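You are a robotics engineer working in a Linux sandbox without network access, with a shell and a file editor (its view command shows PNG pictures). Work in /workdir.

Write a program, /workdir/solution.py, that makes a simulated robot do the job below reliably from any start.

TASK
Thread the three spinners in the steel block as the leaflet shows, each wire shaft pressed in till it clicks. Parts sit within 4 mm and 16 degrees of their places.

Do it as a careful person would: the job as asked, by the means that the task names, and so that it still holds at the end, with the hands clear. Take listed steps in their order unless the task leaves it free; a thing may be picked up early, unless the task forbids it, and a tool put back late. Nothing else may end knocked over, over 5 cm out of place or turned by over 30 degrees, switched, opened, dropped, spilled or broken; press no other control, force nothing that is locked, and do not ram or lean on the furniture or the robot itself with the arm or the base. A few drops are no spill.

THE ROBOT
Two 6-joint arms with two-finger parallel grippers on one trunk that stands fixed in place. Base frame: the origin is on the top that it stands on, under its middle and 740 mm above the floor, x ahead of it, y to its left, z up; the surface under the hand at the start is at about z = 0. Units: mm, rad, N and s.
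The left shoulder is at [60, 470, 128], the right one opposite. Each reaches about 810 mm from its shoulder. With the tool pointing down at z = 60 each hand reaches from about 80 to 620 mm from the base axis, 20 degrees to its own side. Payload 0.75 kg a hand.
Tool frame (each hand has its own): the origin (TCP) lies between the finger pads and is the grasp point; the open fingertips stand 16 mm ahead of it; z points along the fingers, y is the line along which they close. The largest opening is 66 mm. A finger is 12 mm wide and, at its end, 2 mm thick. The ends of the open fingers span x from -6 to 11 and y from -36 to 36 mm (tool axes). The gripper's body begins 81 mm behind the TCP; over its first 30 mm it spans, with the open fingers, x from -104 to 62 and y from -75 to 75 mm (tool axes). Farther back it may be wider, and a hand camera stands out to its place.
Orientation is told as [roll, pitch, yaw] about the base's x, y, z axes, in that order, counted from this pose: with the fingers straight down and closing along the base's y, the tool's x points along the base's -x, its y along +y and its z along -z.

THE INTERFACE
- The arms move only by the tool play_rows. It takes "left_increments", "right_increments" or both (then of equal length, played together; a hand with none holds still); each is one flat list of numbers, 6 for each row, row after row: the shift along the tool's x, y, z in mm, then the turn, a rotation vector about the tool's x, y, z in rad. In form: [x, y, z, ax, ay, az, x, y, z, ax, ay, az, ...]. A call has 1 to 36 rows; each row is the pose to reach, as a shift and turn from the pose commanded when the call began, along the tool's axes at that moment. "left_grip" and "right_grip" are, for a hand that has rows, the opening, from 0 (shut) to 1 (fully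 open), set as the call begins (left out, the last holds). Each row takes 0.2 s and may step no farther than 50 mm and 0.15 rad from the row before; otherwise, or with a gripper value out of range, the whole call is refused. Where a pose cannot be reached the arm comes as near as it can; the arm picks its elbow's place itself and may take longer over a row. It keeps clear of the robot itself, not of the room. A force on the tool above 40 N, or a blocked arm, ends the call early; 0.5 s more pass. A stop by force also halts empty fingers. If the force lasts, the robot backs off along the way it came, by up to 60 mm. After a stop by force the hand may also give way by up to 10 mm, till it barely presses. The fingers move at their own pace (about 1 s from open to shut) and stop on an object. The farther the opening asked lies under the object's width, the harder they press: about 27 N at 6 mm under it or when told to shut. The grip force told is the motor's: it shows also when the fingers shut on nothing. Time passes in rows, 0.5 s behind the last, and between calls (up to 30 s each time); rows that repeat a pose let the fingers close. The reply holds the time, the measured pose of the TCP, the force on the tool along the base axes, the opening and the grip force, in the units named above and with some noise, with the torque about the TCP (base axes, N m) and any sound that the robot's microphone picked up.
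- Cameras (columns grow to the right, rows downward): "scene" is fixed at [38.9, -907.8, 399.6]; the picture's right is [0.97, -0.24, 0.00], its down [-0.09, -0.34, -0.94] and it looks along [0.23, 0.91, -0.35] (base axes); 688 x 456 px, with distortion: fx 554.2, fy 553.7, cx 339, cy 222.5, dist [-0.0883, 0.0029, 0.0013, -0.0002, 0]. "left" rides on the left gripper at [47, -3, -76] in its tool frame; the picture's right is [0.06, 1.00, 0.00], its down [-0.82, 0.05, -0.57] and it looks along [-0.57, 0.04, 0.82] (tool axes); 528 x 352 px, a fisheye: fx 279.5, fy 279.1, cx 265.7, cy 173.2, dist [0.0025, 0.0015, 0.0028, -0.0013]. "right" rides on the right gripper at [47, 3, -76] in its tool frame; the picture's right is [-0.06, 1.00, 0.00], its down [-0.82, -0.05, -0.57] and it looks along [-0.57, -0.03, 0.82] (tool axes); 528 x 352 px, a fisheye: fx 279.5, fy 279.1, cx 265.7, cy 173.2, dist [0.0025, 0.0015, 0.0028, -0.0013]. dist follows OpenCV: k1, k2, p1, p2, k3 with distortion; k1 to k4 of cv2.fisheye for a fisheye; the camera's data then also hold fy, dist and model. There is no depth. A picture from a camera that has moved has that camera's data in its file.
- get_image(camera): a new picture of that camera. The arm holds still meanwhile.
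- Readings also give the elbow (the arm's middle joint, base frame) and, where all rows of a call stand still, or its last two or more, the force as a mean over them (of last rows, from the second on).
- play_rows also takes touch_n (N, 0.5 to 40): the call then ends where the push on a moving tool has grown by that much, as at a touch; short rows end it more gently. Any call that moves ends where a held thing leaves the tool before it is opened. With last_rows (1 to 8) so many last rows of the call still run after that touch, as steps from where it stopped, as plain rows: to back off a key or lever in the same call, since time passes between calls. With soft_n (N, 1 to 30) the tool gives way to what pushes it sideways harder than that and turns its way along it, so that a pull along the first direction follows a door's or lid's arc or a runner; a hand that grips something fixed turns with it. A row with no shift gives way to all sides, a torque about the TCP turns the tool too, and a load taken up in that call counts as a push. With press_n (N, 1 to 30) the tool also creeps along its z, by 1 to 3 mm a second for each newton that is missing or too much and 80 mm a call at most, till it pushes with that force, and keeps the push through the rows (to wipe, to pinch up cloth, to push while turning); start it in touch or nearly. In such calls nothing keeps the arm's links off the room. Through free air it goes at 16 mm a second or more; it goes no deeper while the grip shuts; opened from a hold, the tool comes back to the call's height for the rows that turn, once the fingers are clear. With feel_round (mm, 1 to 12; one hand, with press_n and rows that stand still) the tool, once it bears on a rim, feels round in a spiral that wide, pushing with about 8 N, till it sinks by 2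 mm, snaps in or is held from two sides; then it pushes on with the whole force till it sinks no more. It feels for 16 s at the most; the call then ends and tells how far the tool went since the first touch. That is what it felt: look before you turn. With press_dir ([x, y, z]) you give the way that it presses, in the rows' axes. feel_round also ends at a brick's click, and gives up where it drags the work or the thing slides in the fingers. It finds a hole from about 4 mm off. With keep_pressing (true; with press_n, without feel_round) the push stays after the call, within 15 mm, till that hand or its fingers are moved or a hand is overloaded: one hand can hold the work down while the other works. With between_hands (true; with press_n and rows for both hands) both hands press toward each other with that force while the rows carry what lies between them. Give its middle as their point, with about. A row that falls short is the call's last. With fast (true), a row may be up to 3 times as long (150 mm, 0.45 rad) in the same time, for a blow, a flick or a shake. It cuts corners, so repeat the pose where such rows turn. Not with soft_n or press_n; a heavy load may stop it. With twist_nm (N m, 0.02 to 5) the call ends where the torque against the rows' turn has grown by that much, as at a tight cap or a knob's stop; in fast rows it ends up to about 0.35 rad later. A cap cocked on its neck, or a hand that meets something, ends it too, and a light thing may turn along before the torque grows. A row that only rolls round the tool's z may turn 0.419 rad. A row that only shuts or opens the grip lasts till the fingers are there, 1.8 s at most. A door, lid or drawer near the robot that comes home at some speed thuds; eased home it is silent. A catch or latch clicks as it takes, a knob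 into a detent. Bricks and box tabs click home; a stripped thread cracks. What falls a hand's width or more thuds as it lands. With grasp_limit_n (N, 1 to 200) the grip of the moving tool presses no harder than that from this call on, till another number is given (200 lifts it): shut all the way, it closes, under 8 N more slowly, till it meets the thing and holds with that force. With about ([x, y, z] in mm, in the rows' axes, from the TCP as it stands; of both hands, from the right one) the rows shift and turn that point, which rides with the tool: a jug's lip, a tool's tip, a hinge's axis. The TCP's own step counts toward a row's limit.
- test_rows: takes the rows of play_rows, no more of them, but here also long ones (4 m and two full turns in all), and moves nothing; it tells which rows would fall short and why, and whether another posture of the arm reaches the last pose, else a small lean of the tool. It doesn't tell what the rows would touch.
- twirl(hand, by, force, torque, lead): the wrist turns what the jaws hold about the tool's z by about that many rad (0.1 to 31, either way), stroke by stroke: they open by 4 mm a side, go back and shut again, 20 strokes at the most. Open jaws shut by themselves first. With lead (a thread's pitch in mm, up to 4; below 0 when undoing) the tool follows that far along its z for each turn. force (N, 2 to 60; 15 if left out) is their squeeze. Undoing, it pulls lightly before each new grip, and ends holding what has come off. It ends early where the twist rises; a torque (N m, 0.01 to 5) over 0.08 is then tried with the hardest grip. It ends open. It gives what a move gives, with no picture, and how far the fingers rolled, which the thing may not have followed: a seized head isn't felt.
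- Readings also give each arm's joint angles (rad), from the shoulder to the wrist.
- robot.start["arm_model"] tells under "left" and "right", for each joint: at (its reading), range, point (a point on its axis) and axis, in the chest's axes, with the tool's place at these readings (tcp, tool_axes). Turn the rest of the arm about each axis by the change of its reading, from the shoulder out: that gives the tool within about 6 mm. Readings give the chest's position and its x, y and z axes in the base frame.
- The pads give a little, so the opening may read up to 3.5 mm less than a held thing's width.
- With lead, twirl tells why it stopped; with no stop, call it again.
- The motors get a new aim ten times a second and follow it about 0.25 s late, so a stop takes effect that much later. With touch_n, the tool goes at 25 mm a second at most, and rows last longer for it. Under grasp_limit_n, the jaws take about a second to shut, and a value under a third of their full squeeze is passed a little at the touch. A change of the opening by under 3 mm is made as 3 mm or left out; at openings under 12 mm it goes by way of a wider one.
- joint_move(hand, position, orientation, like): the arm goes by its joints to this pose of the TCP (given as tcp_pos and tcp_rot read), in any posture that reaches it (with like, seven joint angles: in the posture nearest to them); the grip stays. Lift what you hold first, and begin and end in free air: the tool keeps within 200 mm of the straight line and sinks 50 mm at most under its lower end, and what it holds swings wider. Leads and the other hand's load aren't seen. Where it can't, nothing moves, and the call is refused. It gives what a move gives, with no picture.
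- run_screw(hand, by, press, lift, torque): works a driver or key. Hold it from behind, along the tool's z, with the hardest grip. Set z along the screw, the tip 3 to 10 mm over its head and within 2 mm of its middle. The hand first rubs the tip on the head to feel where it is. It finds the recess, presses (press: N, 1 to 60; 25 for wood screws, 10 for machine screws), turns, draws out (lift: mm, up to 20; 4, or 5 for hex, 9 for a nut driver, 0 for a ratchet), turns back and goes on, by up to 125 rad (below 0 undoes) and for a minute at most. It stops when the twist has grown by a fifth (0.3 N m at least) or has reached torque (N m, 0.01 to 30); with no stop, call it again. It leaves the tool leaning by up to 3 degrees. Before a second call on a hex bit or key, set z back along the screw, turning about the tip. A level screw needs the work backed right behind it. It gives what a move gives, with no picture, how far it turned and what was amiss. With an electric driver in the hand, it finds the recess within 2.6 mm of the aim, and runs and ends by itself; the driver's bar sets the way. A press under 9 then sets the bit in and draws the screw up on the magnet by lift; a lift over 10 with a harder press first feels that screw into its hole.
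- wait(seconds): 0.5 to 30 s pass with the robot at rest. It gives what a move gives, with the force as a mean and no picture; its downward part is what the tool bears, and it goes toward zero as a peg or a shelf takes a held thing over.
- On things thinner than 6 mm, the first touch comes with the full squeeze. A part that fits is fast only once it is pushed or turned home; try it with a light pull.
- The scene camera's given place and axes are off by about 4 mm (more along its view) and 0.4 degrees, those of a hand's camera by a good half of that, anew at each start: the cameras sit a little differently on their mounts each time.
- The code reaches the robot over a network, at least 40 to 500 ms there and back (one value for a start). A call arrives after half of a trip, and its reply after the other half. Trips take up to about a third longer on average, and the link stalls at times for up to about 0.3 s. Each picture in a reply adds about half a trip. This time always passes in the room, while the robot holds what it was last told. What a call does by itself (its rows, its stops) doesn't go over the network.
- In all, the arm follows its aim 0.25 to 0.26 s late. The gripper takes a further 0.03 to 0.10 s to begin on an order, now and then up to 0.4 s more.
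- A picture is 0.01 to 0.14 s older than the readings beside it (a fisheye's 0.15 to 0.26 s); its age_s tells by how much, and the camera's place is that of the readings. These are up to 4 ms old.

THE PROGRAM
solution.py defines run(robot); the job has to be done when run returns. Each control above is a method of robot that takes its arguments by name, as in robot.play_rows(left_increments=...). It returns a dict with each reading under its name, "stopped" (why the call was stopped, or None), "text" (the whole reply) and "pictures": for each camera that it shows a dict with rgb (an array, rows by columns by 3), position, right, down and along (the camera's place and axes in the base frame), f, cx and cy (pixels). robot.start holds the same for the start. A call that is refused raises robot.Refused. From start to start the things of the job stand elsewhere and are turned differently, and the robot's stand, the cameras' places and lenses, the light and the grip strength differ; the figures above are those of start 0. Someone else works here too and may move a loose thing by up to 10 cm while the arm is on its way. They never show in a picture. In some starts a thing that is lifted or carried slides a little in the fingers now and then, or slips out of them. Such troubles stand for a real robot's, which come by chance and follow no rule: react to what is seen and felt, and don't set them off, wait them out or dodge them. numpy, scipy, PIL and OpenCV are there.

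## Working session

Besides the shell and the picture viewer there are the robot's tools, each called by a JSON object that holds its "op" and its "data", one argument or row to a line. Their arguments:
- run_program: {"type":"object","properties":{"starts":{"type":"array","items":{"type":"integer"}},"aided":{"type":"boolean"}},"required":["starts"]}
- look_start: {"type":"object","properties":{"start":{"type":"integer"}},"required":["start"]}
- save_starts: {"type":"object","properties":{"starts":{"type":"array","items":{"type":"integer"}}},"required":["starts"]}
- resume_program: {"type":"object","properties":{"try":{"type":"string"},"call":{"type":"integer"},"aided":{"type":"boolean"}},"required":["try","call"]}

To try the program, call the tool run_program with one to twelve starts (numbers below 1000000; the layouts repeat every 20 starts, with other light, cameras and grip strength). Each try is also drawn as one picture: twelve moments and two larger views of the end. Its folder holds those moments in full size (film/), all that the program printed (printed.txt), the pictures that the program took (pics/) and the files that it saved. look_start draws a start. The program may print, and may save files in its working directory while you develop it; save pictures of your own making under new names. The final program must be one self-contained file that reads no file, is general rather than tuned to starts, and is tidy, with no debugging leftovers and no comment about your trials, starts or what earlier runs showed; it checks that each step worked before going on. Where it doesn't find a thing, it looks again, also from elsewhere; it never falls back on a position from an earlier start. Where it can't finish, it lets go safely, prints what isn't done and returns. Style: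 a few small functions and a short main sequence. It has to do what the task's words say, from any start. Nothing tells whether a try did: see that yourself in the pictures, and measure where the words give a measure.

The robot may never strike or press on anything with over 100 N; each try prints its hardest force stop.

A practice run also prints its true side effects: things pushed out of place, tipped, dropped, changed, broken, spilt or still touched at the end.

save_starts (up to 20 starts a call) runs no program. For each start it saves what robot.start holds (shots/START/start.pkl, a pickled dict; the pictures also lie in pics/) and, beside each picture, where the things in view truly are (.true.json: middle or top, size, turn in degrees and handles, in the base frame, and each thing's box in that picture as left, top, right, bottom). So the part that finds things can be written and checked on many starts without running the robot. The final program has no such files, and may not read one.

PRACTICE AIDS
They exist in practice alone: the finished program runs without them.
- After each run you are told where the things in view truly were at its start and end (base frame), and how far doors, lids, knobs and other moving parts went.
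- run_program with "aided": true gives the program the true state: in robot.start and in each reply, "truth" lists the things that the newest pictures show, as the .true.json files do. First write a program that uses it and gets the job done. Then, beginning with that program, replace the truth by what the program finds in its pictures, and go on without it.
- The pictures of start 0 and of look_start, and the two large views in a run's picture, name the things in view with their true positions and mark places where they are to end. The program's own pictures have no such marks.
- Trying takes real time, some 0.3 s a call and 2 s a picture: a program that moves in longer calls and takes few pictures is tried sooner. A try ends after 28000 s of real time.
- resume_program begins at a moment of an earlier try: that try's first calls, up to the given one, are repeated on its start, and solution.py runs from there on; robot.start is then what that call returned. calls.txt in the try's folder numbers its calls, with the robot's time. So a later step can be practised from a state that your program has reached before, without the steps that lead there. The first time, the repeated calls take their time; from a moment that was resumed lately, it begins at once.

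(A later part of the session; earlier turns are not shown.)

```bash
cd /workdir && wc -l src/*.py dev/*.py && cat build.sh && cat src/00* src/10_kin.py src/20_cam.py src/30_hand.py
```

```text
   120 src/10_kin.py
    98 src/20_cam.py
   133 src/30_hand.py
   107 src/40_calib.py
   144 src/50_room.py
   314 src/55_shapes.py
    17 src/58_recipe.py
    28 src/60_survey.py
   107 src/62_finding.py
    71 src/64_bench.py
   217 src/66_plan.py
    27 dev/ba.py
    35 dev/base0.py
    65 dev/base1.py
    13 dev/cam.py
    28 dev/devhook.py
    36 dev/fake.py
    29 dev/kin.py
    78 dev/lib.py
    44 dev/m1.py
    17 dev/m2.py
    68 dev/m3.py
    50 dev/m4.py
    45 dev/m5.py
    61 dev/m6.py
    18 dev/m7.py
    17 dev/mont.py
    32 dev/refine.py
    28 dev/room9.py
    49 dev/sfm_match.py
    53 dev/sv.py
    15 dev/t1.py
    12 dev/t10.py
    15 dev/t11.py
    23 dev/t12.py
     9 dev/t13.py
    21 dev/t14.py
    17 dev/t15.py
    18 dev/t16.py
    45 dev/t17.py
    17 dev/t18.py
    19 dev/t19.py
    10 dev/t2.py
    16 dev/t20.py
    16 dev/t21.py
    37 dev/t22.py
     8 dev/t23.py
     8 dev/t24.py
    13 dev/t25.py
    10 dev/t26.py
    20 dev/t27.py
    16 dev/t28.py
    18 dev/t29.py
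    14 dev/t3.py
     9 dev/t30.py
     8 dev/t31.py
    49 dev/t4.py
    55 dev/t4b.py
    12 dev/t5.py
    14 dev/t6.py
    19 dev/t7.py
    13 dev/t8.py
    23 dev/t9.py
    21 dev/truth.py
     4 dev/v1.py
    36 dev/v2.py
     7 dev/v3.py
    32 dev/v4.py
  2848 total
#!/bin/bash
# ./build.sh [devmain.py]  -> solution.py
cd /workdir
if [ -n "$1" ]; then cat src/[0-8]*.py dev/devhook.py "$1" > solution.py; else cat src/[0-9]*.py > solution.py; fi
python3 -m py_compile solution.py && wc -l solution.py
"""Threads three inline spinners. Units: mm, rad; the base frame unless told otherwise."""
import copy

import cv2
import numpy as np
from scipy import ndimage, sparse
from scipy.linalg import block_diag
from scipy.optimize import least_squares
from scipy.spatial import ConvexHull
from scipy.spatial.transform import Rotation

UP = np.array([0.0, 0.0, 1.0])
TOOL_DOWN = np.diag([-1.0, 1.0, -1.0])


# ---------------------------------------------------------------- geometry and kinematics

def unit(v):
    v = np.asarray(v, float)
    return v / (np.linalg.norm(v, axis=-1, keepdims=True) + 1e-12)


def turn(rotvec):
    return Rotation.from_rotvec(rotvec).as_matrix()


def rotvec(R):
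    return Rotation.from_matrix(R).as_rotvec()


def about(axis, angle):
    """Rotations about the x (0), y (1) or z (2) axis, for any array of angles."""
    angle = np.asarray(angle, float)
    R = np.zeros(angle.shape + (3, 3))
    i, j = (axis + 1) % 3, (axis + 2) % 3
    R[..., axis, axis] = 1
    R[..., i, i] = R[..., j, j] = np.cos(angle)
    R[..., j, i] = np.sin(angle)
    R[..., i, j] = -np.sin(angle)
    return R


def flip(R):
    return np.swapaxes(R, -1, -2)


def apply(R, v):
    return np.einsum('...ij,...j->...i', R, v)


def wrap(angle):
    return (angle + np.pi) % (2 * np.pi) - np.pi


def short_of(value, wanted, scale):
    """A cost for falling short of what is wanted."""
    return (np.maximum(wanted - value, 0) / scale) ** 2


def grid(*values):
    """All combinations of these values, a row each."""
    return np.stack(np.meshgrid(*values, indexing='ij'), -1).reshape(-1, len(values)).astype(float)


def tool_axes(heading, lean=0.0):
    """The tool with its camera facing that heading, the fingers leaning forward from straight down."""
    return about(2, heading) @ about(1, -np.asarray(lean)) @ TOOL_DOWN


JOINT_LOW = np.array([-3.054, -1.815, 0.25, -3.054, 0.12, -3.054])
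JOINT_HIGH = np.array([3.054, 1.221, 3.106, 3.054, 2.199, 3.054])
UPPER_ARM, FOREARM, WRIST = np.array([60.0, 0.0, 300.0]), 300.0, 199.8


class Arm:
    """The kinematics of the right (side 1) or left (side -1) arm."""

    def __init__(self, side):
        self.side, self.shoulder, self.axes = side, np.array([60.0, -470.0 * side, 128.0]), np.eye(3)

    def forward(self, q):
        """TCP, tool axes, elbow and wrist for joint angles q."""
        upper = self.axes @ about(2, self.side * q[..., 0]) @ about(1, q[..., 1])
        fore = upper @ about(1, q[..., 2])
        R = fore @ about(2, self.side * q[..., 3]) @ about(1, q[..., 4]) @ about(2, self.side * q[..., 5])
        elbow = self.shoulder + upper @ UPPER_ARM
        wrist = elbow + FOREARM * fore[..., 2]
        return wrist + WRIST * R[..., 2], R, elbow, wrist

    def inverse(self, p, R):
        """Joint angles for a tool pose, with the wrist bent the way it is at the start; NaN out of reach."""
        w = (p - WRIST * R[..., 2] - self.shoulder) @ self.axes
        out, dist, upper = np.hypot(w[..., 0], w[..., 1]), np.linalg.norm(w, axis=-1), np.linalg.norm(UPPER_ARM)
        cosine = (dist ** 2 + upper ** 2 - FOREARM ** 2) / (2 * dist * upper)
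        waist = np.arctan2(w[..., 1], w[..., 0])
        rise = np.arctan2(out, w[..., 2]) - np.arccos(np.where(abs(cosine) < 1, cosine, np.nan))
        lift = rise - np.arctan2(UPPER_ARM[0], UPPER_ARM[2])
        fore = np.arctan2(out - upper * np.sin(rise), w[..., 2] - upper * np.cos(rise))
        M = flip(self.axes @ about(2, waist) @ about(1, fore)) @ R
        return np.stack([self.side * waist, lift, fore - lift, self.side * np.arctan2(M[..., 1, 2], M[..., 0, 2]),
                         np.arccos(np.clip(M[..., 2, 2], -1, 1)), self.side * np.arctan2(M[..., 2, 1], -M[..., 2, 0])], -1)

    def jacobian(self, q):
        """The TCP's shift and the tool's turn for each joint's turn."""
        p, R = self.forward(q + 1e-6 * np.vstack([np.zeros(6), np.eye(6)]))[:2]
        return np.hstack([p[1:] - p[0], rotvec(R[1:] @ R[0].T)]).T / 1e-6

    def allows(self, q, margin=0.1):
        """Inside the joints' ranges, off the dead points, and the upper arm not leaning back to the wall on the left."""
        back = -UPPER_ARM[2] * np.sin(q[..., 1])
        sideways = (back + 25) * np.sin(q[..., 0]) + 45 * np.cos(q[..., 0])
        return (np.all((q > JOINT_LOW + margin) & (q < JOINT_HIGH - margin), -1) & (back < 200)
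                & ((self.side > 0) | (sideways < 114 - 60 * margin)))

    def strain(self, q):
        """Zero in postures that move precisely; it grows near full stretch, a straight wrist and the joints' ends."""
        to_ends = np.minimum(q - JOINT_LOW, JOINT_HIGH - q).min(-1)
        return short_of(q[..., 2], 0.85, 0.3) + short_of(q[..., 4], 0.5, 0.25) + short_of(to_ends, 0.3, 0.2)


# ---------------------------------------------------------------- hand cameras

def camera_axes(picture):
    u, _, v = np.linalg.svd(np.array([picture['right'], picture['down'], picture['along']]).T)
    return u @ v


class Lens:
    """A fisheye lens: points in the camera's axes to pixels and back."""

    def __init__(self, picture):
        self.focal = np.array([picture['f'], picture['fy']])
        self.centre = np.array([picture['cx'], picture['cy']])
        self.dist = np.r_[np.array(picture['dist'])[::-1], 1.0]

    def pixels(self, points):
        off = np.hypot(points[..., 0], points[..., 1]) + 1e-12
        angle = np.arctan2(off, points[..., 2])
        return points[..., :2] * (angle * np.polyval(self.dist, angle ** 2) / off)[..., None] * self.focal + self.centre

    def rays(self, pixels):
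        m = (np.asarray(pixels, float) - self.centre) / self.focal
        bent = np.linalg.norm(m, axis=-1) + 1e-12
        angle = bent
        for _ in range(4):
            angle = bent / np.polyval(self.dist, angle ** 2)
        return np.concatenate([m * (np.sin(angle) / bent)[..., None], np.cos(angle)[..., None]], -1)


def true_camera(hand, p, R, q, errors):
    """The true pose of a camera that is read at (p, R); errors are six joint offsets, then the mount's shift and turn."""
    p0, R0 = hand.as_read.forward(q)[:2]
    p1, R1 = hand.arm.forward(q + errors[:6])[:2]
    change = R1 @ R0.T
    return p1 + change @ (p - p0 + R @ errors[6:9]), change @ R @ turn(errors[9:])


class View:
    """A picture of a hand's camera, with the true pose of the camera and of the tool."""

    def __init__(self, hand, picture):
        self.hand, self.lens, self.rgb = hand, hand.lens, picture['rgb']
        self.read = (np.array(picture['position'], float), camera_axes(picture), hand.q.copy())
        self.opening, self.even, self.clear = hand.opening, None, None
        self.locate()

    def locate(self):
        self.p, self.R = true_camera(self.hand, *self.read, self.hand.errors)
        shift, axes = self.hand.mount()
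        self.tool_R = self.R @ axes.T
        self.tool_p = self.p - self.tool_R @ shift

    def pixels(self, points):
        return self.lens.pixels((np.asarray(points, float) - self.p) @ self.R)

    def rays(self, pixels):
        return self.lens.rays(pixels) @ self.R.T

    def to_fingers(self, rays, margin=1.0):
        """How far these rays go till they meet the hand's own fingers."""
        origin = (self.p - self.tool_p) @ self.tool_R
        return np.min([f.hit(origin, rays @ self.tool_R, self.opening, margin) for f in FINGERS], 0)

    def balanced(self):
        """The picture with the table's grey at 125."""
        if self.even is None:
            self.even = np.clip(self.rgb * (125 / self.hand.grey), 0, 255).round().astype(np.uint8)
        return self.even

    def uncovered(self):
        """One in the pixels that the fingers don't cover."""
        if self.clear is None:
            rows, columns = self.rgb.shape[:2]
            coarse = np.isinf(self.to_fingers(self.rays(np.mgrid[0.5:columns:2, 0.5:rows:2].T), 0.2))
            self.clear = np.kron(coarse, np.ones((2, 2), np.uint8))
        return self.clear

    def without(self, held):
        """The same picture, with a thing in the hand counted as cover."""
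        view = copy.copy(self)
        view.clear = self.uncovered().copy()
        for piece in held.shape.pieces:
            corners = self.pixels(held.at(piece.points) @ self.tool_R.T + self.tool_p).round().astype(np.int32)
            cv2.fillConvexPoly(view.clear, cv2.convexHull(corners), 0)
        view.clear = cv2.erode(view.clear, np.ones((5, 5), np.uint8))
        return view

    def on_level(self, pixels, height):
        rays = self.rays(pixels)
        return self.p + rays * ((height - self.p[2]) / np.minimum(rays[..., 2], -1e-3))[..., None]


def crossing(origins, rays):
    """The point nearest to all rays."""
    across = np.eye(3) - rays[:, :, None] * rays[:, None, :]
    return np.linalg.solve(across.sum(0) + 1e-9 * np.eye(3), apply(across, origins).sum(0))


# ---------------------------------------------------------------- one arm with its gripper and camera

FULL_OPENING = 66.0


class Stopped(Exception):
    """A move ended early or went astray."""


class Hand:
    """Works in true joint angles (reading plus offset) and commands ahead of the joints' friction."""

    def __init__(self, robot, name):
        self.robot, self.name, self.side = robot, name, 1 if name == 'right' else -1
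        self.arm, self.as_read, self.lens = Arm(self.side), Arm(self.side), Lens(robot.start['pictures'][name])
        self.errors, self.mounts, self.grey = np.zeros(12), [], None
        self.lag = np.array([[-3.0, -36.0, -14.0, -4.0, -5.0, -4.0], [3.0, -2.0, 3.0, 4.0, 5.0, 4.0]]) * 1e-3
        self.read(robot.start)
        self.aim = self.q.copy()

    def read(self, reply):
        """Takes in a reply; the joint readings are sharpened by the finer readings of the tool."""
        self.reply, self.opening = reply, reply[self.name + '_opening']
        q = np.delete(reply[self.name + '_joint angles'], 2)
        self.read_p = np.array(reply[self.name + '_tcp_pos'], float)
        self.read_R = Rotation.from_euler('xyz', reply[self.name + '_tcp_rot']).as_matrix() @ TOOL_DOWN
        p, R = self.as_read.forward(q)[:2]
        weight = np.array([8.0] * 3 + [1000.0] * 3)
        J = self.as_read.jacobian(q) * weight[:, None]
        gap = np.r_[self.read_p - p, rotvec(self.read_R @ R.T)] * weight
        self.q = q + np.linalg.solve(J.T @ J + 1e6 * np.eye(6), J.T @ gap)

    @property
    def joints(self):
        return self.q + self.errors[:6]

    @property
    def pose(self):
        return self.arm.forward(self.joints)[:2]

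    def mount(self):
        """The camera's true place and axes in the tool's frame."""
        mean = np.median(self.mounts, 0)
        axes = turn(mean[3:])
        return mean[:3] + axes @ self.errors[6:9], axes @ turn(self.errors[9:])

    def look(self):
        picture = self.robot.get_image(camera=self.name)['pictures'][self.name]
        self.mounts.append(np.r_[(picture['position'] - self.read_p) @ self.read_R,
                                 rotvec(self.read_R.T @ camera_axes(picture))])
        return View(self, picture)

    def sync(self):
        """Makes the commanded pose known again. The hand has to be in free air."""
        self.aim = self.q + self.lag.mean(0)
        p, R = self.as_read.forward(self.aim)[:2]
        angles = Rotation.from_matrix(R @ TOOL_DOWN).as_euler('xyz')
        self.read(self.robot.joint_move(hand=self.name, position=p.tolist(), orientation=angles.tolist(),
                                        like=np.insert(self.aim, 2, 0).tolist()))

    def send(self, aims, **options):
        """Plays these commanded joint angles as rows, with more rows where a step is too long."""
        aims = np.vstack([self.aim, aims])
        p, R = self.as_read.forward(aims)[:2]
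        size = np.maximum(np.linalg.norm(np.diff(p, axis=0), axis=1) / 44,
                          np.linalg.norm(rotvec(R[1:] @ flip(R[:-1])), axis=1) / 0.135)
        aims = np.vstack([np.linspace(a, b, int(n) + 2)[1:] for a, b, n in zip(aims, aims[1:], size)])
        for part in np.array_split(aims, -(-len(aims) // 36)):
            p0, R0 = self.as_read.forward(self.aim)[:2]
            p, R = self.as_read.forward(part)[:2]
            rows = np.hstack([(p - p0) @ R0, rotvec(R0.T @ R)])
            self.going = part[-1]
            self.read(self.robot.play_rows(**{self.name + '_increments': rows.ravel().tolist()}, **options))
            self.aim = part[-1]
            if self.reply['stopped']:
                self.aim = self.q.copy()
                raise Stopped(self.reply['stopped'])

    def follow(self, path, learn=True, hold=3, **options):
        """Moves through these true joint angles, a row each, and learns the friction from where it ends."""
        at, aim, way, aims = self.q, self.aim, np.zeros(6), []
        for q in np.asarray(path) - self.errors[:6]:
            moves = abs(q - at) > 8e-4
            way = np.where(moves, np.sign(q - at), way)
            at = np.where(moves, q, at)
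            aim = np.where(moves, q + np.where(way > 0, self.lag[1], self.lag[0]), aim)
            aims.append(aim)
        first = np.asarray(path)[min(2, len(path) - 1)] - self.joints
        taken_up = self.q + self.lag.mean(0) + 0.4 * np.sign(first) * np.diff(self.lag, axis=0)[0]
        start = self.q
        self.send([np.where(abs(first) > 8e-4, taken_up, self.aim)] + aims + [aim] * hold, **options)
        if learn:
            self.learn_lag(way, at - start)

    def learn_lag(self, way, travel):
        surprise = np.clip(self.aim - self.q - np.where(way > 0, self.lag[1], self.lag[0]), -0.012, 0.012)
        gain = np.where(way == 0, 0, np.where(abs(travel) > 0.008, 0.6, 0.25))
        self.lag += gain * surprise * np.array([np.where(way < 0, 1, 0.4), np.where(way > 0, 1, 0.4)])

    def swing(self, corners, step=36.0):
        """Goes through these postures, straight in joint space, easing in and out."""
        corners = np.vstack([self.joints, corners])
        dense = np.linspace(corners[:-1], corners[1:], 12, axis=1).reshape(-1, 6)
        p, R = self.arm.forward(dense)[:2]
        rows = np.r_[0, np.maximum(np.linalg.norm(np.diff(p, axis=0), axis=1) / step,
                                   np.linalg.norm(rotvec(R[1:] @ flip(R[:-1])), axis=1) / 0.125) + 1e-9].cumsum()
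        share = np.r_[0.5, np.ones(int(rows[-1])), 0.5].cumsum()
        self.follow(np.array([np.interp(share / share[-1] * rows[-1], rows, q) for q in dense.T]).T)

    def line(self, p, R=None, step=12.0, **options):
        """Takes the TCP straight to a pose, step mm a row."""
        p0, R0 = self.pose
        spin = np.zeros(3) if R is None else rotvec(R @ R0.T)
        rows = int(max(np.linalg.norm(p - p0) / step, np.linalg.norm(spin) / 0.08)) + 1
        share = np.arange(1, rows + 1)[:, None] / rows
        path = self.arm.inverse(p0 + share * (p - p0), turn(share * spin) @ R0)
        if not self.arm.allows(path, -0.02).all():
            raise Stopped('out of reach')
        self.follow(path, **options)

    def settle(self, p, R, within=0.7, tries=6):
        """Corrects the pose till the TCP is that near."""
        for _ in range(tries):
            if np.linalg.norm(self.pose[0] - p) < within:
                return True
            self.line(p, R)
        return False

    def grip(self, opening, rows=1, **options):
        rest = self.q + self.lag.mean(0) + 0.5 * (self.aim - self.q - self.lag.mean(0))
        self.send([rest] * rows, **{self.name + '_grip': float(np.clip(opening / FULL_OPENING, 0, 1))}, **options)

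cat: 'src/00*': No such file or directory
```

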